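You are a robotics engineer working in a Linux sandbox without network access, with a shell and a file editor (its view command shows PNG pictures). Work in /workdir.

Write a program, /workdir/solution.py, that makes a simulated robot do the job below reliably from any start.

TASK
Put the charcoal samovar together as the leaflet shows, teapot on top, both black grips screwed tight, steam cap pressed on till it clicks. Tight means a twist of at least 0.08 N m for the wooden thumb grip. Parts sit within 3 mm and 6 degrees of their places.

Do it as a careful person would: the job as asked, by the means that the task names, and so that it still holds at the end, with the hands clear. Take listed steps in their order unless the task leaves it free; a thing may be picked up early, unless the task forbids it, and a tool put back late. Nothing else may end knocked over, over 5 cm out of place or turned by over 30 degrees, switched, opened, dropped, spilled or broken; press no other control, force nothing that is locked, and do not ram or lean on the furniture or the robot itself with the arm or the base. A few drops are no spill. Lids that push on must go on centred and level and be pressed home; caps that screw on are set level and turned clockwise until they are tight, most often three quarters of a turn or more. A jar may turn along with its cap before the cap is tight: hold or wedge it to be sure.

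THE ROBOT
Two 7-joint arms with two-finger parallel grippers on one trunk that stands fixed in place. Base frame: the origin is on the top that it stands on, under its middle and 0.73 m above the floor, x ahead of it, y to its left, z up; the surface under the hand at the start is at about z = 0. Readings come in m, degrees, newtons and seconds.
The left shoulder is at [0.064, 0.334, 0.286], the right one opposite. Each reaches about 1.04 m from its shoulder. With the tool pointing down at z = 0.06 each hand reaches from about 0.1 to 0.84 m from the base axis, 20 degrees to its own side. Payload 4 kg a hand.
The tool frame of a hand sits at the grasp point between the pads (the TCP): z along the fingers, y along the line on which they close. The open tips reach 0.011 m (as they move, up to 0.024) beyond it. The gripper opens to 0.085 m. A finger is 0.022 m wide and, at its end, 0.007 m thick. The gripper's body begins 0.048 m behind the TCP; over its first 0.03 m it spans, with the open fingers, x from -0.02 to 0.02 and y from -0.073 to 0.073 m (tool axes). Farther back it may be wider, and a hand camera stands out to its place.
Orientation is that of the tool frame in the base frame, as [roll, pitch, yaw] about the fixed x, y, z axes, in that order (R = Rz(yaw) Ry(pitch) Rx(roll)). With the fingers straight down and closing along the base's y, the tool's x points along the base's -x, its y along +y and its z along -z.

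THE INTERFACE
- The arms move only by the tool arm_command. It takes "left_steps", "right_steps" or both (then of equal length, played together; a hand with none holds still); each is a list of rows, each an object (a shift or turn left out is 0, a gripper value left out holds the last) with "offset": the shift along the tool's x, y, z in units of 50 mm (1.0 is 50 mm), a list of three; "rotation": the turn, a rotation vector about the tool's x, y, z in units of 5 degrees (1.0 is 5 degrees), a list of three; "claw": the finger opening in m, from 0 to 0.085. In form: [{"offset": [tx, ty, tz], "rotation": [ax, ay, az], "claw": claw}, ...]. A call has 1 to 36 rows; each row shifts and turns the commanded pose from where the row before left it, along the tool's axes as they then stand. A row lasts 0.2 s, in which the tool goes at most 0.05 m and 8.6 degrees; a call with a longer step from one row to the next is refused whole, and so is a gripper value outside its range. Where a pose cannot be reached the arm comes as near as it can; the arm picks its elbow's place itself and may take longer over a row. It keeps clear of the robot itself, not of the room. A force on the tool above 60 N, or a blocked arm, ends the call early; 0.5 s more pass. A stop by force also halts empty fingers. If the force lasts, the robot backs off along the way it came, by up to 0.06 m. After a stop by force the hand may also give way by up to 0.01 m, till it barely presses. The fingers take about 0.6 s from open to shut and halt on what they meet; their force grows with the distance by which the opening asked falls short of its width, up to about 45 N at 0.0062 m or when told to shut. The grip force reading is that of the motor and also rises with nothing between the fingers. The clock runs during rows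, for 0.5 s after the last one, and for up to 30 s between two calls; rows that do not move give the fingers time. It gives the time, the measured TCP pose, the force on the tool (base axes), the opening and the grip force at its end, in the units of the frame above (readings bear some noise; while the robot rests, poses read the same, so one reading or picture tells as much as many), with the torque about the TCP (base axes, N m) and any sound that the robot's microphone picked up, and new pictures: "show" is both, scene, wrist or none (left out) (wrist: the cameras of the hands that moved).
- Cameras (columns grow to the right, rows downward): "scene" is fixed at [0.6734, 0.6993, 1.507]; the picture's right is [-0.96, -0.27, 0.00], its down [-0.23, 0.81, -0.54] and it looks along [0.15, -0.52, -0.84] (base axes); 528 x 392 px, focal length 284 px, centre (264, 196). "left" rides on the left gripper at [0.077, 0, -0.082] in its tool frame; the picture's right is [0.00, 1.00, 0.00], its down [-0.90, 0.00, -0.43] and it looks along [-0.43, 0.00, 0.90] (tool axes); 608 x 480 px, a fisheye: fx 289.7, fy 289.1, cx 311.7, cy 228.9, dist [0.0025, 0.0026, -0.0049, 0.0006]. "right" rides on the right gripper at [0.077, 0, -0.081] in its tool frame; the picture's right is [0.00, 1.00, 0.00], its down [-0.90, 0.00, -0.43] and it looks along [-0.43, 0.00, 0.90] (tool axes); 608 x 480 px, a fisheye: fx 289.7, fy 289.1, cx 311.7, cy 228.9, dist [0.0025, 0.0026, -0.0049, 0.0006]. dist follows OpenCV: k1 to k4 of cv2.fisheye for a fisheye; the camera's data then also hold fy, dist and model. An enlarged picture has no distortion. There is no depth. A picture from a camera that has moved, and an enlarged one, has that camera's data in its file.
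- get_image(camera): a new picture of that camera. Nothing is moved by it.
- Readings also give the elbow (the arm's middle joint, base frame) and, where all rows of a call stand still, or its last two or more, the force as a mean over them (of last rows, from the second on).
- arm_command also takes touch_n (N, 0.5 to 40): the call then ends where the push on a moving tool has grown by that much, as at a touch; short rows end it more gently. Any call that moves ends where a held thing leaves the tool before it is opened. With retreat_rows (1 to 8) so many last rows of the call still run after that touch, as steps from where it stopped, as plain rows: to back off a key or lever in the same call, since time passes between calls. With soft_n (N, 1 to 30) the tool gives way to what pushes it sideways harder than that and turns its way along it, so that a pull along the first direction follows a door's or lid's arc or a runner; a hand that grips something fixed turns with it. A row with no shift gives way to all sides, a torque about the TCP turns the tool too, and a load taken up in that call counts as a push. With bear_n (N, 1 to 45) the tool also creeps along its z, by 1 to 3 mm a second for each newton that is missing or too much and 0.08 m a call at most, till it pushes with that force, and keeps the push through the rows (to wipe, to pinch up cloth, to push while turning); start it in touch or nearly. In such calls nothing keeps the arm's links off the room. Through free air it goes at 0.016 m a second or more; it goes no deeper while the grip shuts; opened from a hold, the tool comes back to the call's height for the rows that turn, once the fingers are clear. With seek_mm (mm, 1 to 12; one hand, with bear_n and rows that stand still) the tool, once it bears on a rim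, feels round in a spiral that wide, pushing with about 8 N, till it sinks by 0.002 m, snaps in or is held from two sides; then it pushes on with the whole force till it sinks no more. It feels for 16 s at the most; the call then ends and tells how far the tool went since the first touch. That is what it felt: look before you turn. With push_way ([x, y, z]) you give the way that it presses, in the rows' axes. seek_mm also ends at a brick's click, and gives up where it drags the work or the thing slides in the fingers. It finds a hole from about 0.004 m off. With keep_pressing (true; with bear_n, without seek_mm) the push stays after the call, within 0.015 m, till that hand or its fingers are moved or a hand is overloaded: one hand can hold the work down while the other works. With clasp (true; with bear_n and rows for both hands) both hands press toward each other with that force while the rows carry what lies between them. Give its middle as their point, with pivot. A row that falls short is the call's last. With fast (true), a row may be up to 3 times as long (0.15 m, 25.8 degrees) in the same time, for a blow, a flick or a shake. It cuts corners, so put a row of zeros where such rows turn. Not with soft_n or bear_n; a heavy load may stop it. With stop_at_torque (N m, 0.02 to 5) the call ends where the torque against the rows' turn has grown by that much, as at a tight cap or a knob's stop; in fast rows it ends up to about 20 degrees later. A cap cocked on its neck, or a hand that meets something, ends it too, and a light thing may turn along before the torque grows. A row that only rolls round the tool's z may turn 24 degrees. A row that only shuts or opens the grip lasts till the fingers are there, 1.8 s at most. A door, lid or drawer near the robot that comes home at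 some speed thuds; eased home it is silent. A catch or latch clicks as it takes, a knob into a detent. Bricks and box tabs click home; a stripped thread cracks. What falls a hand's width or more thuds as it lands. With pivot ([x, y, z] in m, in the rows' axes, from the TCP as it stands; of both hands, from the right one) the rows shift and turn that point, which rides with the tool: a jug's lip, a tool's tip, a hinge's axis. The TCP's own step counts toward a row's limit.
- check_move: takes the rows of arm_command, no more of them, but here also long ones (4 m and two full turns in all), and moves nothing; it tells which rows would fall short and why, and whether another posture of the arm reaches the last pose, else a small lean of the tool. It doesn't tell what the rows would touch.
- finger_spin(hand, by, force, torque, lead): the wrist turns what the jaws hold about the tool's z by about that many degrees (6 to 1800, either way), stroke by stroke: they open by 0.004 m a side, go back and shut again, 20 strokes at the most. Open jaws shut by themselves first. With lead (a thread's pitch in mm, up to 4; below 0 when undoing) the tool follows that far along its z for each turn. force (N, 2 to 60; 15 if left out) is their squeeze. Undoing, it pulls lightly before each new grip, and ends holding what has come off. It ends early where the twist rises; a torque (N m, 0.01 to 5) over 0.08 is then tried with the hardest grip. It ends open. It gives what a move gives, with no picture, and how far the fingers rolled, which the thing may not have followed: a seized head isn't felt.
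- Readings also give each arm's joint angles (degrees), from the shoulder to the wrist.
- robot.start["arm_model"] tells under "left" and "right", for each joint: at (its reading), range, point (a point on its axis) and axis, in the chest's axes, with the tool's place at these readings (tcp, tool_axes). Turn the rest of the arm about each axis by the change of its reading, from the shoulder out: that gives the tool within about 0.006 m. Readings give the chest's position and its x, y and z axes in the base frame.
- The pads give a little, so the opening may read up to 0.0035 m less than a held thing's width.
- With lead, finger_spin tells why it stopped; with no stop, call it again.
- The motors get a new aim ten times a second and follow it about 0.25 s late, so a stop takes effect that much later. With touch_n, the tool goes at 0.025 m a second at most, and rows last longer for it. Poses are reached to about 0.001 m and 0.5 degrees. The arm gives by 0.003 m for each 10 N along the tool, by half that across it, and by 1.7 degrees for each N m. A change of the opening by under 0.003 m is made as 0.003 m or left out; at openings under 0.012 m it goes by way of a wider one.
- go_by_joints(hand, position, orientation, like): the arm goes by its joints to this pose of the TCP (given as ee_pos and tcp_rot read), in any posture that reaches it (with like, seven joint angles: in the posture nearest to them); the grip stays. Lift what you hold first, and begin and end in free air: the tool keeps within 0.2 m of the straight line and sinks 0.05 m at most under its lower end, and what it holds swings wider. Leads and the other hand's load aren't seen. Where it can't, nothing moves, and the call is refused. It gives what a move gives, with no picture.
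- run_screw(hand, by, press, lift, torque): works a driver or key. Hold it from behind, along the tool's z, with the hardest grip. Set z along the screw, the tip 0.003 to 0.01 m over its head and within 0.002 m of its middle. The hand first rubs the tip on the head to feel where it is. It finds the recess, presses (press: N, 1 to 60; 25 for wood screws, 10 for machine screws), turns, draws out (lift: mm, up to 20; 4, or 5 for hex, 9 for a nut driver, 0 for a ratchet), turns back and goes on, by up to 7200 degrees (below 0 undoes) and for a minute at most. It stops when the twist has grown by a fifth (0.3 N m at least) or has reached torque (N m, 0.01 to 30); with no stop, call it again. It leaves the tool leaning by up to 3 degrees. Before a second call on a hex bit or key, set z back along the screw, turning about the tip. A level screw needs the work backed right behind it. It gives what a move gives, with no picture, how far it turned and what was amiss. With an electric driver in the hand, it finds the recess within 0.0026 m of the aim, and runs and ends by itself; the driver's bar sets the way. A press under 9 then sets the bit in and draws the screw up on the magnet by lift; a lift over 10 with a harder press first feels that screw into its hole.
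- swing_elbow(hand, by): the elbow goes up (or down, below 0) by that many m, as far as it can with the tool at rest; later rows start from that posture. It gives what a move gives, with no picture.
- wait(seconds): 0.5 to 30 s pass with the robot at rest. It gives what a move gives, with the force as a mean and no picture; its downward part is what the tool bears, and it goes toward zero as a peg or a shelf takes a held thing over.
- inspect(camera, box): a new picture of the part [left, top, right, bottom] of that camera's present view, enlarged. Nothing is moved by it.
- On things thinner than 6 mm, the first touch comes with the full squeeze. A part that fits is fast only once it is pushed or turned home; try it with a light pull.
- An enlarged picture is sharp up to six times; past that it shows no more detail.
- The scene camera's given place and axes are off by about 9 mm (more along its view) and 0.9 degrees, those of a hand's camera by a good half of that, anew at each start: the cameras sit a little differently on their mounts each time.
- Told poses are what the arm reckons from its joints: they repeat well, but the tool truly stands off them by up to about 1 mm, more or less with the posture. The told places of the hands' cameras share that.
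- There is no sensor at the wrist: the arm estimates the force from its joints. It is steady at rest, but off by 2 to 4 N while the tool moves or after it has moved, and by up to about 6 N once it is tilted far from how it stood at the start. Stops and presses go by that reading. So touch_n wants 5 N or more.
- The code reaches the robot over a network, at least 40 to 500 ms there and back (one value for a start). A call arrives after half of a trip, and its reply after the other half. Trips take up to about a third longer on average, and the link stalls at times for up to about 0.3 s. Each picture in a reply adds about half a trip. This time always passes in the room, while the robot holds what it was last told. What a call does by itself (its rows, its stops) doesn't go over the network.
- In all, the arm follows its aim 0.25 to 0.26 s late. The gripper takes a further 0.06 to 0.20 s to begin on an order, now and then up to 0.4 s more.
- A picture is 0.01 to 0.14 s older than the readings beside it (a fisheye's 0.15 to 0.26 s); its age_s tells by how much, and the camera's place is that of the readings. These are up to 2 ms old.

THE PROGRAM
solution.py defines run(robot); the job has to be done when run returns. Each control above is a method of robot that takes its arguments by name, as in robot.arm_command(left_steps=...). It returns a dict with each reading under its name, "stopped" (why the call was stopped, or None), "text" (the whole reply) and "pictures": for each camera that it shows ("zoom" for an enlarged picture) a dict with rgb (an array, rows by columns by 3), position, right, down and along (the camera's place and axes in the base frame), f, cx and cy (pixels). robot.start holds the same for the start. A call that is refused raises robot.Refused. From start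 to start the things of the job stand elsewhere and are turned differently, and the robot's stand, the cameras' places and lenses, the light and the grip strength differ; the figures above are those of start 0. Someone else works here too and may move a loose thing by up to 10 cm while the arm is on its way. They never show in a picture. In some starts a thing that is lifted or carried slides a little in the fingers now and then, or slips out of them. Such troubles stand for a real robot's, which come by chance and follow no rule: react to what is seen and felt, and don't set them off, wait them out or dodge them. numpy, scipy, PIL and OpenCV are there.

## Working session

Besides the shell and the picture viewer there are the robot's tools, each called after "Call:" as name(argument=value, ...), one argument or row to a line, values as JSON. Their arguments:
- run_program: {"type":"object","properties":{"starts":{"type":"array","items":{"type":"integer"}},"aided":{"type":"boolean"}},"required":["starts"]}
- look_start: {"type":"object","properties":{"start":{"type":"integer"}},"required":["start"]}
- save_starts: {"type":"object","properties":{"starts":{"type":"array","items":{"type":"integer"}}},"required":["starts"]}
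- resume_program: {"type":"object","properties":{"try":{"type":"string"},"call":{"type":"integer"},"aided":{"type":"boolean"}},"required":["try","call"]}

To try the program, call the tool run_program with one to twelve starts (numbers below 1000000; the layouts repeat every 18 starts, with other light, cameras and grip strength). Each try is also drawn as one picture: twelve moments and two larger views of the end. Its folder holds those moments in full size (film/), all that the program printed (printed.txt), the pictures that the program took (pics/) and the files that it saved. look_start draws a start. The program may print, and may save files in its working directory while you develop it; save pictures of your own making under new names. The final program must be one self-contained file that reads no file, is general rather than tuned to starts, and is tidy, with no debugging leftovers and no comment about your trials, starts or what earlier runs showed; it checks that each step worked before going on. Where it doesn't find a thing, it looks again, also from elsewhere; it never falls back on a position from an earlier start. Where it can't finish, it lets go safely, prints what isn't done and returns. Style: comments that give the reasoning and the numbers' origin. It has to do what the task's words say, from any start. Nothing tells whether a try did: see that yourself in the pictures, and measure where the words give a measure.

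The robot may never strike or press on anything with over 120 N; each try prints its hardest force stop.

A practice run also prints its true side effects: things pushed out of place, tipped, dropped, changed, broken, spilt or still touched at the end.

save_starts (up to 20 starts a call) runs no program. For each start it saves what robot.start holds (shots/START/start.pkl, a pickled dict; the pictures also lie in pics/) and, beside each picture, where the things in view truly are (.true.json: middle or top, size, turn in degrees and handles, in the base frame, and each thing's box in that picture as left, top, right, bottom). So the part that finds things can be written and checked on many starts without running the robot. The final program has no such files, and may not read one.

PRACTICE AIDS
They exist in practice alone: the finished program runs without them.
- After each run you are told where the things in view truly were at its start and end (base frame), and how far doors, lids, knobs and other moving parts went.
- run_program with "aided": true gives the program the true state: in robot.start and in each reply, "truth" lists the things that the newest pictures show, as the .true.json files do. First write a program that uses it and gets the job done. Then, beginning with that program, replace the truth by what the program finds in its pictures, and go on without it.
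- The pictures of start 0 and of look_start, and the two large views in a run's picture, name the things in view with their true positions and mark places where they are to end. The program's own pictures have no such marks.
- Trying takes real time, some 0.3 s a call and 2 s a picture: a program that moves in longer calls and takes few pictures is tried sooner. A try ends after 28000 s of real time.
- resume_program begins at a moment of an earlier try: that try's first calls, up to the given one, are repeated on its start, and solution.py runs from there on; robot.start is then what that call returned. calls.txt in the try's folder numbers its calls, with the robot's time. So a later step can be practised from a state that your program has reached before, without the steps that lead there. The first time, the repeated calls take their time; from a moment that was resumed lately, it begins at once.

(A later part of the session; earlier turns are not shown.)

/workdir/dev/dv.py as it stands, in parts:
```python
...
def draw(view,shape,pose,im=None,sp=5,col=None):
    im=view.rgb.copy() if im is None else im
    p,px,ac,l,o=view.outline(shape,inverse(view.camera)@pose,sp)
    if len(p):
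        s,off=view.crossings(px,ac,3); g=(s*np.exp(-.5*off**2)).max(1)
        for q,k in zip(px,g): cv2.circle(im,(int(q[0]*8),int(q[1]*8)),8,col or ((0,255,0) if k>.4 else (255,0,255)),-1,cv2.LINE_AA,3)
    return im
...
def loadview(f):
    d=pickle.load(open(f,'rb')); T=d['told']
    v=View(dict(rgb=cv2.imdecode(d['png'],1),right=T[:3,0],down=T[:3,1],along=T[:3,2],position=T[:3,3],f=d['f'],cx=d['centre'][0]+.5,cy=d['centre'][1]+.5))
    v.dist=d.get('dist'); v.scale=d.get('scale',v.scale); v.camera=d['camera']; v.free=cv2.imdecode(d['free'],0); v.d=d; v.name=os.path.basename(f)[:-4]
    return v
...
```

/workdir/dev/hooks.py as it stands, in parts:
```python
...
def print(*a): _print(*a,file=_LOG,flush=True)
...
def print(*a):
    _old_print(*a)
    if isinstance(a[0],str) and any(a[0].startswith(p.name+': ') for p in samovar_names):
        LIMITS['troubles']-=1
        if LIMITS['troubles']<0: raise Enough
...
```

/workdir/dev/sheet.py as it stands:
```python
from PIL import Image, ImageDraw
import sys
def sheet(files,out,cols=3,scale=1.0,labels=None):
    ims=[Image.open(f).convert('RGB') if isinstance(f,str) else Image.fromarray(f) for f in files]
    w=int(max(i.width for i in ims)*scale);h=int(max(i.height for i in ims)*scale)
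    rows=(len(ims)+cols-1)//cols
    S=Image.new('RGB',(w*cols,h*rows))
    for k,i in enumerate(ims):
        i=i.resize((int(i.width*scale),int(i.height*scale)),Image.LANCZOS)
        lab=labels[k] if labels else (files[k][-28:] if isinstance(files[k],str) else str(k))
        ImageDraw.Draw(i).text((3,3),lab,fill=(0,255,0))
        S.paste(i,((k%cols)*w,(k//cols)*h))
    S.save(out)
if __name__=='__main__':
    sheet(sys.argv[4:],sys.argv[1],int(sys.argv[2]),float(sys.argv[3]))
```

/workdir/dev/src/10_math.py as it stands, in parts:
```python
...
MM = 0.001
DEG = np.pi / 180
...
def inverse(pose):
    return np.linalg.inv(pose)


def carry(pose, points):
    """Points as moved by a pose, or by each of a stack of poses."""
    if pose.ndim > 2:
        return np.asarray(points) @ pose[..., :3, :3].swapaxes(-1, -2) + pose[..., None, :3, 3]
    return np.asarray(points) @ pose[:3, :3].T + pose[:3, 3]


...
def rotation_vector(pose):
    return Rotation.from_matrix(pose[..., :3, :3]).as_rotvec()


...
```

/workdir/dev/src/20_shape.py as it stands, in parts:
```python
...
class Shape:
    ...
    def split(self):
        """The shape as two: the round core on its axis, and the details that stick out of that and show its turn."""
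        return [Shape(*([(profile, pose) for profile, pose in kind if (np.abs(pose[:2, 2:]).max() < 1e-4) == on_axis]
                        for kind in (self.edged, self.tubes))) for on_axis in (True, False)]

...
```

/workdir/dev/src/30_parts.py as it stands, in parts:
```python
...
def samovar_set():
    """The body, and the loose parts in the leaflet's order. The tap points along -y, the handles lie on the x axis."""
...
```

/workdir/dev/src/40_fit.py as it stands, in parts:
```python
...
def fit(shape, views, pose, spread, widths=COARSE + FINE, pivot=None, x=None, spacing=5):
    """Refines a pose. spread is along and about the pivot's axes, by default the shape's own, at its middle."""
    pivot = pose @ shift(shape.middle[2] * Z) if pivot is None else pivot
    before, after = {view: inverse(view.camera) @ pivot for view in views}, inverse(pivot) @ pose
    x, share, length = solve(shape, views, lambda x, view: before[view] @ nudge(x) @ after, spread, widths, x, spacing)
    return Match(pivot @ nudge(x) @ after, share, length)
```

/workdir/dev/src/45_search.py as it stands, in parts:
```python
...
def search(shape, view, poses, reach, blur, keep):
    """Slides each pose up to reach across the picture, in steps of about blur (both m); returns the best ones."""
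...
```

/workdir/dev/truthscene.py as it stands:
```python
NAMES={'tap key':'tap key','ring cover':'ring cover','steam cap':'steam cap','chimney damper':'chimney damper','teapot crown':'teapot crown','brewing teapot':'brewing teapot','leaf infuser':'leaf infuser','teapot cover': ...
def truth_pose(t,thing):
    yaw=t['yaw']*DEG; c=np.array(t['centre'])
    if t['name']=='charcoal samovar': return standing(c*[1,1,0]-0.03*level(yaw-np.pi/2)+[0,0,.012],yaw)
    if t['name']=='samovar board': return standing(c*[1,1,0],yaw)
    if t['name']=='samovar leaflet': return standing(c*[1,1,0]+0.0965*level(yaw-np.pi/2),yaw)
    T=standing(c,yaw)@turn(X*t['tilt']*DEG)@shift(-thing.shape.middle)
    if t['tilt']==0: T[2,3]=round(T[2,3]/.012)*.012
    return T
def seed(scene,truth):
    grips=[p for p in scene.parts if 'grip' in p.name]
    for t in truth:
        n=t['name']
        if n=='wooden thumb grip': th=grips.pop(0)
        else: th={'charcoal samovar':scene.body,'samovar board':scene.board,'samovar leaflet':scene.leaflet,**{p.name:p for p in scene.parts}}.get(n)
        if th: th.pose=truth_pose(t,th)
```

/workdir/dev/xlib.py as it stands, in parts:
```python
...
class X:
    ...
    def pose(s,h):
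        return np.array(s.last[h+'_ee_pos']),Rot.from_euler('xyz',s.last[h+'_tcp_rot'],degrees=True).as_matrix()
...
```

Call:
run_program(
  starts=[8,2],
  aided=true,
)

```text
start 8: the program ran to its end; ended at 1099 s after 615 calls; force stops 0; side effects: none; picture: runs/034_start8/film.png
truly, at the start (base frame, m): charcoal samovar middle [0.429, -0.067, 0.112], turned 134.0 degrees; tap key middle [0.392, -0.283, 0.008], turned 129.0 degrees; ring cover middle [0.598, -0.215, 0.025], turned -147.0 degrees; chimney damper middle [0.796, -0.335, 0.025], turned 166.0 degrees; teapot crown middle [0.434, 0.157, 0.035], turned 45.0 degrees; brewing teapot middle [0.23, 0.012, 0.045], turned 139.0 degrees; leaf infuser middle [0.306, 0.09, 0.031], turned 36.0 degrees; teapot cover middle [0.153, 0.168, 0.027], turned 59.0 degrees; wooden thumb grip middle [0.694, -0.289, 0.025], turned -100.0 degrees; wooden thumb grip middle [0.737, -0.381, 0.025], turned 127.0 degrees; steam cap middle [0.63, -0.056, 0.021], turned -123.0 degrees; samovar leaflet middle [0.365, -0.49, 0.133], turned 128.0 degrees; samovar board middle [0.454, -0.044, 0.018], turned 134.0 degrees
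truly, at the end (base frame, m): charcoal samovar middle [0.429, -0.067, 0.112], turned 134.0 degrees; tap key middle [0.479, -0.02, 0.12], turned 135.0 degrees; ring cover middle [0.407, -0.09, 0.184], turned 134.0 degrees; teapot crown middle [0.408, -0.09, 0.22], turned 42.0 degrees; brewing teapot middle [0.408, -0.09, 0.27], turned 135.0 degrees; leaf infuser middle [0.408, -0.09, 0.285], turned 37.0 degrees; teapot cover middle [0.408, -0.089, 0.311], turned 58.0 degrees; wooden thumb grip middle [0.445, -0.129, 0.196], turned -86.0 degrees; wooden thumb grip middle [0.369, -0.05, 0.196], turned 96.0 degrees; steam cap middle [0.447, -0.052, 0.192], turned -124.0 degrees; samovar leaflet middle [0.365, -0.49, 0.133], turned 128.0 degrees
['The samovar is put together.', 'END t1099 cpu 161']

start 2: the program ran to its end; ended at 998 s after 532 calls; force stops 0; side effects: none; picture: runs/034_start2/film.png
truly, at the start (base frame, m): charcoal samovar middle [0.481, -0.018, 0.112], turned -135.0 degrees; tap key middle [0.711, -0.121, 0.042], turned 109.0 degrees; ring cover middle [0.583, -0.26, 0.025], turned -161.0 degrees; chimney damper middle [0.777, -0.362, 0.025], turned 165.0 degrees; teapot crown middle [0.143, 0.205, 0.035], turned -70.0 degrees; brewing teapot middle [0.211, 0.063, 0.045], turned -131.0 degrees; leaf infuser middle [0.302, -0.073, 0.031], turned 59.0 degrees; teapot cover middle [0.417, 0.252, 0.021], turned -149.0 degrees; wooden thumb grip middle [0.747, -0.202, 0.025], turned 49.0 degrees; steam cap middle [0.621, -0.471, 0.009], turned -144.0 degrees; samovar leaflet middle [0.378, -0.471, 0.133], turned 145.0 degrees; samovar board middle [0.456, -0.039, 0.018], turned 135.0 degrees
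truly, at the end (base frame, m): charcoal samovar middle [0.481, -0.018, 0.112], turned -135.0 degrees; tap key middle [0.432, 0.03, 0.12], turned -135.0 degrees; ring cover middle [0.503, -0.039, 0.184], turned -135.0 degrees; teapot crown middle [0.502, -0.04, 0.22], turned -70.0 degrees; brewing teapot middle [0.503, -0.039, 0.27], turned -135.0 degrees; leaf infuser middle [0.503, -0.04, 0.285], turned 55.0 degrees; teapot cover middle [0.503, -0.041, 0.311], turned -147.0 degrees; wooden thumb grip middle [0.464, -0.078, 0.196], turned 47.0 degrees; wooden thumb grip middle [0.542, 0.0, 0.196], turned -69.0 degrees; steam cap middle [0.464, 0.0, 0.192], turned -100.0 degrees; samovar leaflet middle [0.378, -0.471, 0.133], turned 145.0 degrees
['The samovar is put together.', 'END t998 cpu 123']
```

```bash
cd /workdir; sh dev/lg.sh 034
```

```text
== /workdir/runs/034_start2/log.txt
t90 bearings, fix ['[-0.5  1.6  6.1] [ 0.1 -0.1  0.3]', '[-3.2 -1.3 -4.2] [-0.   0.5 -0.3]'] ['[1.  1.2 0. ] [0.  0.  0.1]', '[0.9 0.4 0. ] [0.  0.  0.6]']
  t117 022_spot FOUND steam cap 0.66 192 | af infuser 0.38 68 TRUE [-0. -1. -0.] tilt 180/180
  t146 026_spot FOUND apot cover 0.83 734 TRUE [-0. -0. -0.] tilt 32/32
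t163 tap key right cost 1.89 w 4 lean 0 tip [ 0.  0. 51.] seat
    key aside 0.4 up 0.2 ang 0.4 due 0.4
t207 ring cover right cost 1.40 w 50 lean 0 tip [ 0.  0. 14.] seat
    cover aside 0.3 up -0.4 ang 0.3 due 0.3
t246 left thumb grip right cost 1.51 w 23 lean 0 tip [-0. -0. 11.] seat
    grip aside 0.1 up 3.2 ang 0.5 due 0.3
    t 382.4 right STOP twist ['fingers rolled: 47.0'] F [-0.5, -0.4, 0.8] op 0.0345
    t 396.0 right STOP twist ['fingers rolled: 2.0'] F [-0.2, -0.1, 0.8] op 0.0348
t408 right thumb grip right cost 1.61 w 23 lean 0 tip [-0. -0. 11.] seat
    grip aside 0.1 up 1.4 ang 0.4 due 1.4
    t 545.0 right STOP twist ['fingers rolled: 42.0'] F [-0.6, -1.2, 1.1] op 0.0348
    t 558.6 right STOP twist ['fingers rolled: 2.0'] F [0.7, 1.3, 1.1] op 0.0348
t570 steam cap right cost 3.71 w 16 lean 40 tip [ 0. -1.  8.] REST
  071_examine_steam_cap anew 0.78 681 d [ 0.5 -0.1 -0.1] [ 0.7  0.4 -0.2] TRUE [-1. -1. -0.] tilt 179/180
  072_held_steam_cap sh 0.77 len 794 d [-1.1  0.5  2.7] [ 0.   0.4 -0.1] TRUE [-2. -3. -1.] tilt 179/180
  LOAD MOVED [ 0.9 -2.5  1.3] [-0.4 -0.2 -0. ]  TRUE [-2. -3. -1.] tilt 179/180
  073_held_steam_cap sh 0.79 len 824 d [ 0.  -0.  -0.1] [ 0.   0.1 -0. ] TRUE [-0. -1. -3.] tilt 105/105
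  074_examine_steam_cap anew 0.73 369 d [ 0.2 -2.9 -3.2] [-11.5  -7.6   1.2] TRUE [-1. -0.  0.] tilt 91/90
t603 steam cap right cost 3.71 w 16 lean 41 tip [-1.  1.  4.] REST
  075_examine_steam_cap anew 0.80 663 d [ 0.1 -0.2 -0.6] [-1.5 -1.   0. ] TRUE [-1. -1. -0.] tilt 89/90
    t 621.3 right STOP stopped in row 14 (right hand): the held thing left the tool; the commanded pose is now th [] F [0.1, 1.5, 0.5] op 0.0
steam cap: the right arm was stopped (stopped in row 14 (right hand): the held thing left the tool; the commanded pose is now the measured one)
  t636 079_spot FOUND steam cap 0.62 158 TRUE [-1. -1.  0.] tilt 89/90
t636 steam cap right cost 4.15 w 16 lean 40 tip [1. 1. 5.] REST
  080_examine_steam_cap anew 0.74 394 d [ 0.  -0.1 -0.8] [ 1.2 -0.6 -0. ] TRUE [-0. -0.  0.] tilt 91/90
  081_held_steam_cap sh 0.88 len 411 d [-2.1 -0.5  2.9] [-0.  -1.   0.1] TRUE [-0. -1. -3.] tilt 90/90
  LOAD MOVED [-3.  -2.3 -0.1] [-0.7  0.6 -0.1]  TRUE [-0. -1. -3.] tilt 90/90
  082_held_steam_cap sh 0.74 len 421 d [ 0.  -0.1 -0. ] [ 0.  -0.4 -0.1] TRUE [-3. -2. -1.] tilt 14/15
t667 steam cap right cost 1.82 w 16 lean 1 tip [-0. -0.  3.] seat
    cap aside 0.4 up 1.2 ang 0.9 due 2.2
    t 728.7 right STOP  ['heard: snap'] F [-8.7, -5.8, 30.8] op 0.0
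t762 chimney damper right cost 1.85 w 14 lean 10 tip [ 6. -3. 15.] seat
    damper aside 0.7 up -0.0 ang 0.1 due 0.7
t801 teapot crown right cost 1.02 w 58 lean 0 tip [-0.  0. 34.] seat
    crown aside 0.7 up 0.2 ang 0.1 due 0.7
t839 brewing teapot left cost 1.11 w 10 lean 0 tip [-60.   0.  19.] seat
  LOAD MOVED [-1.6 -0.2 -4.2] [-0.5  3.9  0.1]  TRUE [-1. -1. -0.] tilt 4/4 dyaw 0
    teapot aside 0.0 up 0.4 ang 0.5 due 0.6
t885 leaf infuser right cost 4.19 w 51 lean 0 tip [-0. -0. 32.] seat
    infuser aside 0.4 up 0.1 ang 0.1 due 0.4
t933 teapot cover left cost 2.02 w 14 lean 22 tip [ 0.  0. 19.] seat
  137_examine_teapot_cover anew 0.92 1218 d [0.6 0.1 0.1] [ 1.1 -1.1 -0. ] TRUE [-1. -0. -0.] tilt 31/31
    cover aside 1.0 up 0.4 ang 0.1 due 0.6
The samovar is put together.
END t998 cpu 123
empty spots 0
== /workdir/runs/034_start8/log.txt
t89 bearings, fix ['[-2.2  2.7  5.8] [-0.4 -0.3 -0. ]', '[-0.9 -2.5 11.5] [-0.3 -0.3 -0.7]'] ['[1.3 0.6 0. ] [0.  0.  0.3]', '[ 0.4 -0.1  0. ] [0.  0.  0.2]']
  t94 024_spot FOUND tap key 0.67 560 | apot crown 0.39 73 TRUE [-1.  0. -0.] tilt 100/101 dyaw 1
t178 tap key right cost 3.43 w 35 lean 1 tip [ 0.  3. 39.] REST
  042_examine_tap_key anew 0.76 1080 d [-0.1 -0.1  0.4] [-0.1  0.1 -0.1] TRUE [-1. -0. -0.] tilt 100/101 dyaw 0
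  045_examine_tap_key anew 0.71 936 d [0.5 0.2 0.6] [-0.2 -0.1 -0.5] TRUE [-1.  0. -0.] tilt 101/101 dyaw -0
t222 tap key right cost 8.64 w 35 lean 41 tip [-0. -2. 29.] REST
  elbow right [ 0.23 -0.06  0.56] -> [ 0.17 -0.04  0.57] lean 17
  046_examine_tap_key anew 0.73 877 d [-0.2  0.2 -1. ] [-0.1 -0.2  0.3] TRUE [-0.  1. -0.] tilt 101/101 dyaw -0
  elbow right [ 0.25 -0.1   0.58] -> [ 0.19 -0.08  0.6 ] lean 25
  elbow right [ 0.32 -0.12  0.54] -> [ 0.29 -0.1   0.56] lean 34
  elbow right [ 0.37 -0.1   0.45] -> [ 0.33 -0.07  0.47] lean 59
t276 tap key right cost 1.72 w 4 lean 0 tip [-0.  0. 51.] seat
  elbow right [0.06 0.01 0.53] -> [ 0.1  -0.    0.55] lean 0
    key aside 0.4 up 0.1 ang 0.2 due 0.4
t320 ring cover right cost 1.36 w 50 lean 0 tip [ 0.  0. 14.] seat
    cover aside 0.2 up -0.4 ang 0.3 due 0.2
t361 left thumb grip right cost 1.46 w 23 lean 0 tip [-0.  0. 11.] seat
    grip aside 1.1 up 2.2 ang 0.3 due 0.5
    t 502.0 right STOP twist ['fingers rolled: 42.0'] F [0.1, -0.6, 0.1] op 0.0343
    t 515.5 right STOP twist ['fingers rolled: 2.0'] F [1.6, -0.9, -1.2] op 0.0343
t527 right thumb grip right cost 1.47 w 23 lean 0 tip [-0. -0. 11.] seat
  083_examine_right_thumb_grip anew 0.73 834 d [-0.1 -0.2 -0. ] [-0. -0. -0.] TRUE [ 291. -252. -171.] tilt 0/0
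    grip aside 0.5 up 2.3 ang 0.3 due 0.2
    t 665.9 right STOP twist ['fingers rolled: 42.0'] F [0.3, 0.6, -0.2] op 0.0343
    t 679.4 right STOP twist ['fingers rolled: 2.0'] F [1.2, 1.0, 0.0] op 0.0343
t691 steam cap right cost 1.98 w 16 lean 0 tip [ 0. -0.  3.] seat
  sink True [1.3 0.4 5.3] F [0.5, -0.3, 0.1] op 16.1
    cap aside 0.5 up 1.0 ang 0.7 due 1.5
    t 748.9 right STOP  ['heard: snap'] F [-1.3, -1.5, 24.2] op 0.0
t780 chimney damper right cost 1.95 w 14 lean 10 tip [ 6. -0. 15.] seat
    damper aside 0.7 up 0.2 ang 0.2 due 0.7
t816 teapot crown right cost 1.00 w 58 lean 0 tip [-0. -0. 34.] seat
    crown aside 0.5 up 0.2 ang 0.3 due 0.5
t854 brewing teapot right cost 1.93 w 10 lean 10 tip [-61.   0.  19.] seat
  131_held_brewing_teapot sh 0.43 len 1033 d [-2.5  0.1 -2.6] [ 0.  -2.8  0.1] TRUE [ 0. -1. -1.] tilt 3/0 dyaw 1
  LOAD MOVED [-3.3 -0.2  0. ] [ 0.   2.8 -0.1]  TRUE [ 0. -1. -1.] tilt 3/0 dyaw 1
  137_held_brewing_teapot sh 0.49 len 1170 d [-0.2 -0.  -0.2] [-0.2 -0.3  0. ] TRUE [ 1. -1. -1.] tilt 0/3 dyaw 0
    teapot aside 5.2 up 3.0 ang 12.6 due 4.8
brewing teapot: it sits 5.2 mm aside, 3.0 mm high and 13 degrees askew
t906 brewing teapot right cost 1.19 w 10 lean 3 tip [-61.   0.  19.] seat
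  143_examine_brewing_teapot anew 0.00 -0 d [-0.2  0.  -0.3] [ 0.3  0.1 -0.4] TRUE [-1.  0. -0.] tilt 13/12 dyaw -0
  145_held_brewing_teapot sh 0.46 len 1123 d [-2.2  0.1 -2.1] [-0.3 -2.5  0.3] TRUE [-0. -1. -0.] tilt 10/12 dyaw -0
  LOAD MOVED [-2.9 -0.5 -0.1] [-0.3  2.5 -0.2]  TRUE [-0. -1. -0.] tilt 10/12 dyaw -0
  151_held_brewing_teapot sh 0.48 len 1163 d [-0.6  0.  -0.7] [-0.2 -0.8  0.1] TRUE [ 1. -1. -0.] tilt 1/2 dyaw -0
    teapot aside 6.5 up 3.3 ang 11.3 due 6.1
brewing teapot: it sits 6.5 mm aside, 3.3 mm high and 11 degrees askew
t947 brewing teapot right cost 1.20 w 10 lean 2 tip [-61.   0.  19.] seat
  157_examine_brewing_teapot anew 0.00 -0 d [-0.6  0.3 -0.5] [ 0.5  0.3 -0.3] TRUE [-0.  0. -0.] tilt 11/11 dyaw -0
  159_held_brewing_teapot sh 0.47 len 1121 d [-2.5  0.3 -2.4] [-0.1 -2.6  0.4] TRUE [ 1. -0. -0.] tilt 8/11 dyaw 0
  LOAD MOVED [-3.2 -0.8  0. ] [-0.2  2.6 -0.4]  TRUE [ 1. -0. -0.] tilt 8/11 dyaw 0
  165_held_brewing_teapot sh 0.48 len 1163 d [-0.3 -0.  -0.4] [-0.1 -0.5  0. ] TRUE [ 0. -1. -0.] tilt 1/3 dyaw -0
  sink True [ 1.9 -0.6  2.5] F [2.6, -0.2, -1.5] op 9.9
  167_held_brewing_teapot sh 0.48 len 1158 d [ 0. -0.  0.] [ 0.1 -0.  -0.1] TRUE [ 1. -1. -0.] tilt 0/3 dyaw -1
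  sink True [ 2.3 -0.9  1.8] F [2.7, -0.5, -2.8] op 9.9
    teapot aside 1.9 up -0.0 ang 0.9 due 2.0
t990 leaf infuser right cost 4.16 w 51 lean 0 tip [-0.  0. 32.] seat
    infuser aside 0.5 up -0.3 ang 0.1 due 2.1
t1037 teapot cover right cost 1.41 w 14 lean 0 tip [-0. -0. 18.] seat
    cover aside 0.8 up 0.1 ang 0.0 due 1.2
The samovar is put together.
END t1099 cpu 161
empty spots 5
```

```bash
cd /workdir; python dev/sheet.py viz/a.png 3 0.8 runs/034_start8/13[17]_*.jpg runs/034_start8/145*.jpg runs/034_start2/07[26]_*.jpg runs/034_start2/081*.jpg; grep "held_brewing\|held_steam" runs/03[14]*/log.txt runs/02*/log.txt | cut -c1-170
```

```text
runs/031_start3/log.txt:  108_held_steam_cap sh 0.53 len 707 d [-1.1 -0.2  0.3] [0.2 1.  0.4] TRUE [-0.  1.  0.] tilt 153/154
runs/031_start3/log.txt:  109_held_steam_cap sh 0.60 len 811 d [ 0.5 -0.   0.5] [-0.   0.1 -0. ] TRUE [-1. -0.  0.] tilt 107/106
runs/031_start3/log.txt:  112_held_steam_cap sh 0.84 len 734 d [ 0.3 -0.4  0.3] [-0.  -0.7 -0.1] TRUE [0. 1. 0.] tilt 90/90
runs/031_start3/log.txt:  113_held_steam_cap sh 0.90 len 792 d [ 0.  0. -0.] [-0.   0.3 -0.2] TRUE [-0. -0. -1.] tilt 15/15
runs/031_start3/log.txt:  116_held_steam_cap sh 0.80 len 652 d [-0.3  0.1  1.1] [-0.1 -0.7 -0. ] TRUE [-1.  1. -1.] tilt 1/0
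runs/031_start3/log.txt:  121_held_steam_cap sh 0.77 len 627 d [ 0. -0. -0.] [ 0.  -0.1  0. ] TRUE [-1.  1. -1.] tilt 0/1
runs/031_start3/log.txt:  150_held_brewing_teapot sh 0.75 len 1780 d [ 0.1 -0.3  0.3] [ 0.2  0.3 -0.3] TRUE [-1.  0. -0.] tilt 0/0 dyaw -0
runs/031_start3/log.txt:  156_held_brewing_teapot sh 0.73 len 1763 d [-0.3  0.1 -0.6] [-0.1 -0.6  0.1] TRUE [-1.  0.  1.] tilt 1/0 dyaw -1
runs/034_start2/log.txt:  072_held_steam_cap sh 0.77 len 794 d [-1.1  0.5  2.7] [ 0.   0.4 -0.1] TRUE [-2. -3. -1.] tilt 179/180
runs/034_start2/log.txt:  073_held_steam_cap sh 0.79 len 824 d [ 0.  -0.  -0.1] [ 0.   0.1 -0. ] TRUE [-0. -1. -3.] tilt 105/105
runs/034_start2/log.txt:  076_held_steam_cap sh 0.83 len 715 d [ 0.7 -0.1 -0.4] [-0.  -0.4 -0.1] TRUE [-1. -0. -0.] tilt 90/90
runs/034_start2/log.txt:  081_held_steam_cap sh 0.88 len 411 d [-2.1 -0.5  2.9] [-0.  -1.   0.1] TRUE [-0. -1. -3.] tilt 90/90
runs/034_start2/log.txt:  082_held_steam_cap sh 0.74 len 421 d [ 0.  -0.1 -0. ] [ 0.  -0.4 -0.1] TRUE [-3. -2. -1.] tilt 14/15
runs/034_start2/log.txt:  085_held_steam_cap sh 0.79 len 650 d [-0.4  0.1  1.2] [ 0.2 -0.1 -0. ] TRUE [-1. -1. -1.] tilt 1/0
runs/034_start2/log.txt:  090_held_steam_cap sh 0.85 len 677 d [ 0.1 -0.  -0.1] [-0.1 -0.   0. ] TRUE [-1. -0. -1.] tilt 1/1
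runs/034_start2/log.txt:  118_held_brewing_teapot sh 0.73 len 1764 d [-0.4 -0.  -0.3] [ 0.1  0.1 -0. ] TRUE [-1. -0. -0.] tilt 0/0 dyaw 1
runs/034_start2/log.txt:  124_held_brewing_teapot sh 0.71 len 1747 d [0.2 0.1 0.2] [-0.5 -3.9 -0.1] TRUE [-1. -1. -0.] tilt 4/4 dyaw 0
runs/034_start2/log.txt:  126_held_brewing_teapot sh 0.69 len 1722 d [-0.   0.1 -0. ] [-0.1 -0.1 -0. ] TRUE [-1. -1.  0.] tilt 0/1 dyaw 0
runs/034_start8/log.txt:  096_held_steam_cap sh 0.79 len 648 d [-1.   0.1  1.1] [-0.3 -0.5 -0. ] TRUE [ 0. -1. -0.] tilt 1/0
runs/034_start8/log.txt:  101_held_steam_cap sh 0.82 len 677 d [ 0.1  0.  -0.1] [-0.1 -0.1 -0. ] TRUE [-0. -0. -1.] tilt 0/1
runs/034_start8/log.txt:  131_held_brewing_teapot sh 0.43 len 1033 d [-2.5  0.1 -2.6] [ 0.  -2.8  0.1] TRUE [ 0. -1. -1.] tilt 3/0 dyaw 1
runs/034_start8/log.txt:  137_held_brewing_teapot sh 0.49 len 1170 d [-0.2 -0.  -0.2] [-0.2 -0.3  0. ] TRUE [ 1. -1. -1.] tilt 0/3 dyaw 0
runs/034_start8/log.txt:  145_held_brewing_teapot sh 0.46 len 1123 d [-2.2  0.1 -2.1] [-0.3 -2.5  0.3] TRUE [-0. -1. -0.] tilt 10/12 dyaw -0
runs/034_start8/log.txt:  151_held_brewing_teapot sh 0.48 len 1163 d [-0.6  0.  -0.7] [-0.2 -0.8  0.1] TRUE [ 1. -1. -0.] tilt 1/2 dyaw -0
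runs/034_start8/log.txt:  159_held_brewing_teapot sh 0.47 len 1121 d [-2.5  0.3 -2.4] [-0.1 -2.6  0.4] TRUE [ 1. -0. -0.] tilt 8/11 dyaw 0
runs/034_start8/log.txt:  165_held_brewing_teapot sh 0.48 len 1163 d [-0.3 -0.  -0.4] [-0.1 -0.5  0. ] TRUE [ 0. -1. -0.] tilt 1/3 dyaw -0
runs/034_start8/log.txt:  167_held_brewing_teapot sh 0.48 len 1158 d [ 0. -0.  0.] [ 0.1 -0.  -0.1] TRUE [ 1. -1. -0.] tilt 0/3 dyaw -1
runs/022_start7/log.txt:  027_held_brewing_teapot sh 0.76 len 1865 d [-0.4  0.1 -0.7] [-0.1 -1.1  0.2] TRUE [-0. -0. -0.] tilt 1/0 dyaw -0
runs/022_start7/log.txt:  033_held_brewing_teapot sh 0.70 len 1725 d [0.4 0.1 0.7] [-0.1  0.6 -0.2] TRUE [-1. -0.  0.] tilt 0/1 dyaw -0
runs/023_start2/log.txt:  073_held_steam_cap sh 0.76 len 857 d [-0.4  0.7  1.7] [-0.3 -0.6  0.4] TRUE [-2. -2. -1.] tilt 179/179
runs/023_start2/log.txt:  074_held_steam_cap sh 0.75 len 847 d [ 0.1 -0.  -0.1] [-0.   0.   0.1] TRUE [-1.  1. -2.] tilt 90/89
runs/023_start2/log.txt:  076_held_steam_cap sh 0.86 len 561 d [-0.7 -0.2  1.7] [ 0.   0.5 -0.1] TRUE [-0. -2. -1.] tilt 89/90
runs/023_start2/log.txt:  077_held_steam_cap sh 0.85 len 552 d [ 0.1  0.  -0.2] [-0. -0. -0.] TRUE [ 0. -1. -1.] tilt 90/91
runs/023_start2/log.txt:  079_held_steam_cap sh 0.85 len 559 d [-0.3  0.4  1.3] [-0.   0.4 -0. ] TRUE [-1. -2. -1.] tilt 89/90
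runs/023_start2/log.txt:  080_held_steam_cap sh 0.85 len 542 d [-0.  0.  0.] [-0.  0. -0.] TRUE [-1. -2. -1.] tilt 90/91
runs/023_start2/log.txt:  082_held_steam_cap sh 0.85 len 560 d [-1.   0.4  1.7] [-0.   0.5 -0.1] TRUE [-1. -2. -1.] tilt 89/90
runs/023_start2/log.txt:  083_held_steam_cap sh 0.85 len 545 d [-0.1 -0.   0.1] [ 0.  0. -0.] TRUE [-1. -2. -2.] tilt 90/91
runs/023_start2/log.txt:  085_held_steam_cap sh 0.86 len 561 d [-0.8 -0.6  1.4] [ 0.   0.6 -0. ] TRUE [-0. -1. -1.] tilt 89/90
runs/023_start2/log.txt:  086_held_steam_cap sh 0.86 len 552 d [-0.  0.  0.] [-0. -0. -0.] TRUE [-1. -2. -1.] tilt 90/91
runs/023_start2/log.txt:  088_held_steam_cap sh 0.86 len 552 d [-0.6  0.1  1.9] [-0.   0.5 -0. ] TRUE [-1. -2. -2.] tilt 89/90
runs/023_start2/log.txt:  089_held_steam_cap sh 0.85 len 668 d [-0.1 -0.   0.1] [ 0. -0. -0.] TRUE [-0. -2. -1.] tilt 90/91
runs/023_start2/log.txt:  091_held_steam_cap sh 0.85 len 555 d [-1.   0.   1.5] [-0.   0.5 -0. ] TRUE [-0. -2. -1.] tilt 89/90
runs/023_start2/log.txt:  092_held_steam_cap sh 0.86 len 673 d [-0.  -0.   0.1] [ 0. -0. -0.] TRUE [-0. -2. -2.] tilt 90/91
runs/023_start2/log.txt:  094_held_steam_cap sh 0.85 len 558 d [-0.9 -0.3  1.6] [ 0.   0.5 -0.4] TRUE [-1. -2. -2.] tilt 89/90
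runs/023_start2/log.txt:  095_held_steam_cap sh 0.86 len 673 d [ 0.  0. -0.] [-0. -0. -0.] TRUE [-0. -2. -2.] tilt 90/91
runs/023_start2/log.txt:  097_held_steam_cap sh 0.84 len 550 d [-1.   0.2  1.6] [-0.   0.5 -0. ] TRUE [-0. -2. -1.] tilt 89/90
runs/023_start2/log.txt:  098_held_steam_cap sh 0.85 len 673 d [-0.1 -0.   0.1] [0. 0. 0.] TRUE [-0. -2. -1.] tilt 90/91
runs/023_start2/log.txt:  100_held_steam_cap sh 0.86 len 562 d [-0.9  0.3  1.8] [-0.   0.5 -0.1] TRUE [-0. -2. -1.] tilt 89/90
runs/023_start2/log.txt:  101_held_steam_cap sh 0.85 len 554 d [ 0.   0.  -0.1] [-0. -0. -0.] TRUE [-1. -1. -1.] tilt 90/91
runs/023_start2/log.txt:  103_held_steam_cap sh 0.88 len 457 d [-0.7  0.2  3.9] [-0.  -0.9 -0.7] TRUE [-1. -2. -2.] tilt 91/92
runs/023_start2/log.txt:  104_held_steam_cap sh 0.88 len 555 d [ 0.   0.1 -0.1] [-0.  -0.  -0.2] TRUE [-1. -2. -2.] tilt 90/91
runs/023_start2/log.txt:  106_held_steam_cap sh 0.86 len 558 d [-0.9  0.8  1.8] [-0.   0.6 -0. ] TRUE [-1. -2. -2.] tilt 89/90
runs/023_start2/log.txt:  107_held_steam_cap sh 0.86 len 668 d [ 0.  0. -0.] [-0. -0. -0.] TRUE [-1. -1. -1.] tilt 90/91
runs/023_start2/log.txt:  113_held_steam_cap sh 0.84 len 534 d [-0.5  0.3  1.8] [-0.   0.4 -0.2] TRUE [-1.  0. -2.] tilt 89/90
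runs/023_start2/log.txt:  114_held_steam_cap sh 0.79 len 606 d [ 0.1  0.  -0.1] [-0.  -0.1 -0.1] TRUE [-1.  1. -1.] tilt 90/91
runs/023_start4/log.txt:  078_held_steam_cap sh 0.73 len 567 d [-0.9 -0.2  1.2] [ 0.2 -0.6  0. ] TRUE [-1.  1. -1.] tilt 1/0
runs/023_start4/log.txt:  083_held_steam_cap sh 0.77 len 597 d [ 0.1  0.  -0.2] [ 0.1 -0.1  0. ] TRUE [-1.  1. -1.] tilt 0/1
runs/023_start4/log.txt:  115_held_brewing_teapot sh 0.52 len 1292 d [-2.6 -0.5 -3.6] [ 0.4 -3.7  0.4] TRUE [-0. -0. -1.] tilt 4/0 dyaw 0
runs/023_start4/log.txt:  121_held_brewing_teapot sh 0.53 len 1309 d [1.  0.7 1.5] [-0.8  1.6 -0.3] TRUE [-1.  1. -0.] tilt 2/4 dyaw -1
```

View /workdir/viz/a.png

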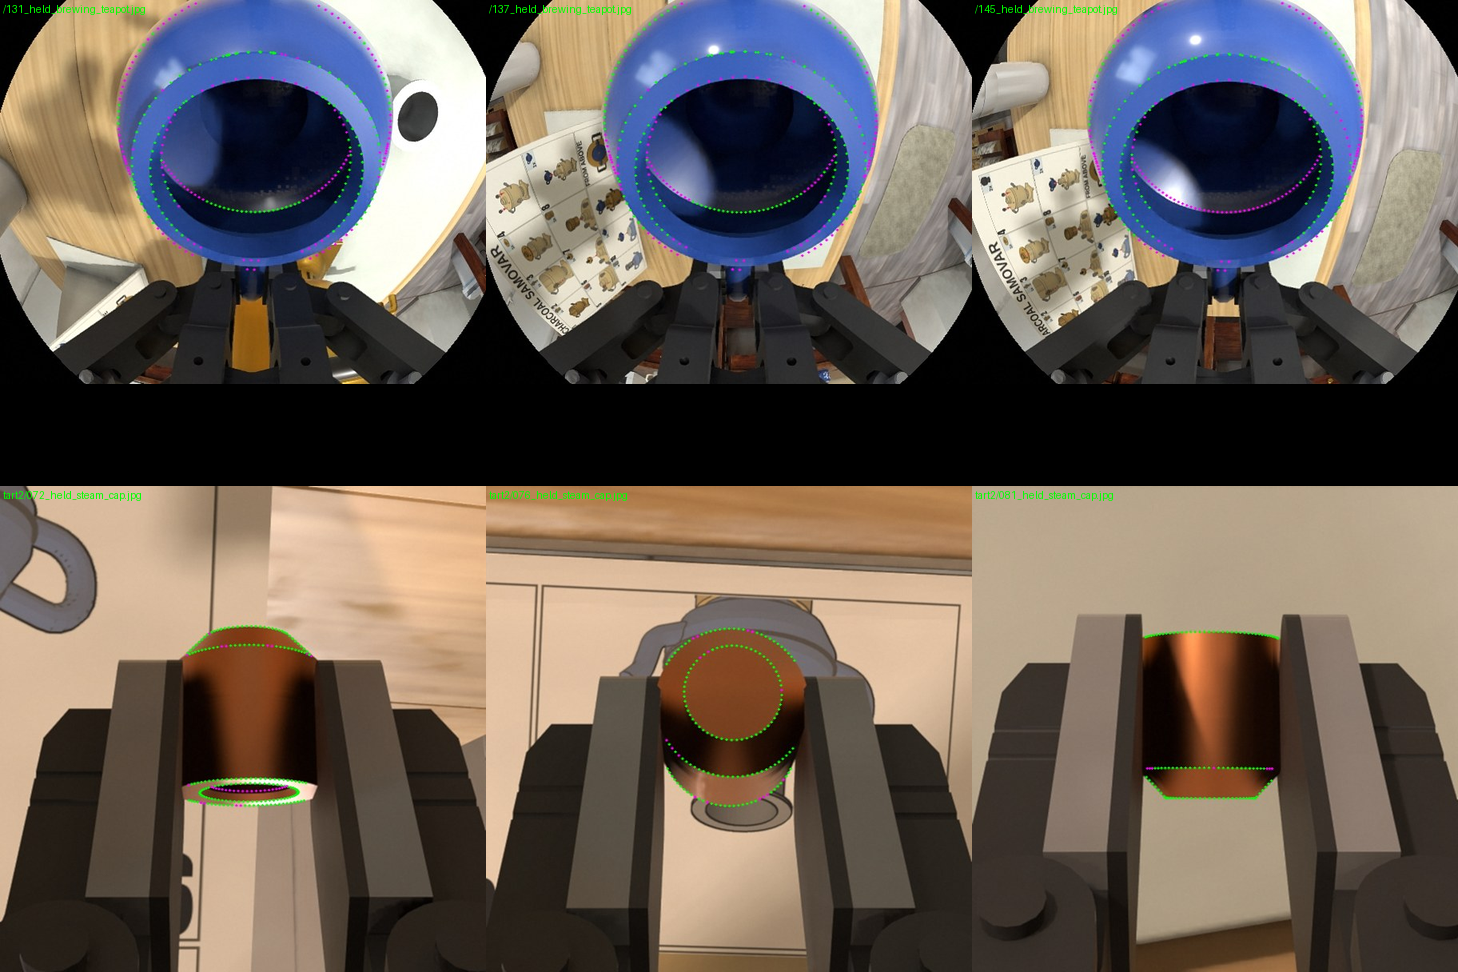

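```bash
cd /workdir; export OMP_NUM_THREADS=1; cat > /tmp/a.py <<'E'
exec(open('/workdir/dev/dv.py').read())
np.set_printoptions(precision=1)
body,parts=samovar_set(); pot=parts[7]
allowed = np.r_[np.array([2, 0.5, 1]) * MM, np.array([0.3, 3, 0.5]) * DEG]
ims=[]
for f in sorted(glob.glob('runs/0[23]*/*held_brewing*.pkl')):
    v=loadview(f); d=v.d; pose,pivot=d['prior'],d['pivot']; res=[]; t0=time.time()
    for x in itertools.product((-2,0,2),(-2,0,2),(-3,0,3)):
        m=fit(pot.shape,[v],pose,allowed,(6,4,3,2,1.5,1),pivot,np.array([x[0]*MM,0,x[1]*MM,0,x[2]*DEG,0]))
        e=inverse(pivot)@m.pose@inverse(pose)@pivot
        res.append((round(m.share,2),tuple(np.round(e[:3,3]*1e3,1)),round(rotation_vector(e)[1]/DEG,1),m))
    res.sort(key=lambda r:-r[0])
    print(f[5:20],'was %.2f'%d['share'],'best',res[0][0],np.array(res[0][1]),res[0][2],'n',sum(r[0]>res[0][0]-.04 for r in res),'%.1fs'%(time.time()-t0), 'rim dist',np.linalg.norm(carry(pose,[0,0,.064])-v.camera[:3,3])*1e3)
    if '034_start8' in f and len(ims)<4: ims+= [draw(v,pot.shape,pose),draw(v,pot.shape,res[0][3].pose)]
sheet(ims,'viz/a.png',2,1)
E
python /tmp/a.py; cat > /tmp/b.py <<'E'
import glob,re,numpy as np,collections
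D=collections.defaultdict(list)
for f in glob.glob('/workdir/runs/0[23]*/log.txt'):
    L=open(f).read().splitlines()
    for a,b in zip(L,L[1:]):
        m=re.search(r'held_(\w+) sh ([\d.]+) len \d+ d \[([^\]]*)\]',b)
        if m and 'sink' in a and 'False' in a and not('023_start2' in f and 'cap' in m[1]): D[m[1][-8:]].append([float(x) for x in m[3].split()])
for k,v in D.items(): v=np.array(v); print(k,len(v),np.median(v,0).round(2),v.std(0).round(2))
E
python /tmp/b.py; grep -h -A12 '"steam cap"' shots/0/pics/000_scene.true.json | tr -d ' \n' | cut -c1-300
```

```text
022_start7/027_ was 0.76 best 0.45 [-2.1  0.   4.2] 0.2 n 4 0.8s rim dist 60.61538546045514
022_start7/033_ was 0.70 best 0.46 [-2.2  0.   4.2] 0.4 n 2 0.7s rim dist 60.96330799670251
023_start4/115_ was 0.52 best 0.69 [-0.6 -0.4 -0.5] -0.2 n 3 0.8s rim dist 64.10322881431745
023_start4/121_ was 0.53 best 0.55 [1.4 0.6 2.1] 2.3 n 9 0.8s rim dist 64.48418075692418
031_start3/150_ was 0.75 best 0.76 [ 0.2 -0.3  0.3] 0.3 n 15 0.9s rim dist 63.08850227212461
031_start3/156_ was 0.73 best 0.77 [-0.2  0.  -0.5] -0.4 n 4 0.8s rim dist 63.07081231974326
034_start2/118_ was 0.73 best 0.73 [-0.4 -0.  -0.2] 0.1 n 14 0.8s rim dist 58.70554175191001
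034_start2/124_ was 0.71 best 0.7 [0.2 0.2 0.2] -3.9 n 2 0.9s rim dist 58.436055543778984
034_start2/126_ was 0.69 best 0.64 [-0.1 -0.  -0.2] -0.3 n 14 0.8s rim dist 62.166356777673194
034_start8/131_ was 0.43 best 0.72 [-0.   0.1  0.2] 0.3 n 5 1.0s rim dist 45.74722354268072
034_start8/137_ was 0.49 best 0.48 [-0.1 -0.  -0.1] -0.2 n 13 0.9s rim dist 45.87270454203017
034_start8/145_ was 0.46 best 0.69 [-0.3  0.1  0.1] 0.0 n 5 0.9s rim dist 45.693940697545386
034_start8/151_ was 0.48 best 0.55 [1.6 0.1 1.6] 1.9 n 1 0.9s rim dist 45.96907637594564
034_start8/159_ was 0.47 best 0.68 [-0.2  0.3  0.2] 0.3 n 5 0.9s rim dist 45.72311506243129
034_start8/165_ was 0.48 best 0.47 [-0.3 -0.  -0.3] -0.4 n 12 0.9s rim dist 45.905826149322294
034_start8/167_ was 0.48 best 0.48 [ 0.  -0.   0.1] -0.0 n 11 0.9s rim dist 45.91048713959358
tap_key 16 [0.   0.1  0.15] [0.43 0.56 0.37]
ng_cover 5 [ 0.6  0.1 -0.2] [0.68 0.42 0.07]
umb_grip 12 [ 0.   -0.15  0.3 ] [0.41 0.46 0.13]
team_cap 9 [-0.9 -0.1  1.1] [0.79 0.29 1.02]
y_damper 5 [ 0.3 -0.2  0.3] [0.53 0.31 0.07]
ot_crown 5 [-0.2  0.1  0.2] [0.53 0.42 0.1 ]
g_teapot 7 [-2.2  0.1 -2.1] [1.11 0.25 1.31]
_infuser 5 [ 0.4  0.4 -0.2] [0.19 0.16 0.22]
ot_cover 6 [ 0.5  0.  -0.1] [0.2  0.43 0.41]
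{"time_s":0.0,"things":[{"name":"charcoalsamovar","centre":[0.456,-0.102,0.112],"size":[0.211,0.208,0.2],"yaw":135.0,"tilt":0,"foot_top_z":[0.012,0.212]},{"name":"tapkey","centre":[0.663,-0.082,0.042],"size":[0.034,0.018,0.059],"yaw":-48.0,"tilt":0,"foot_top_z":[0.012,0.071]},{"name":"ringcover","ce
```

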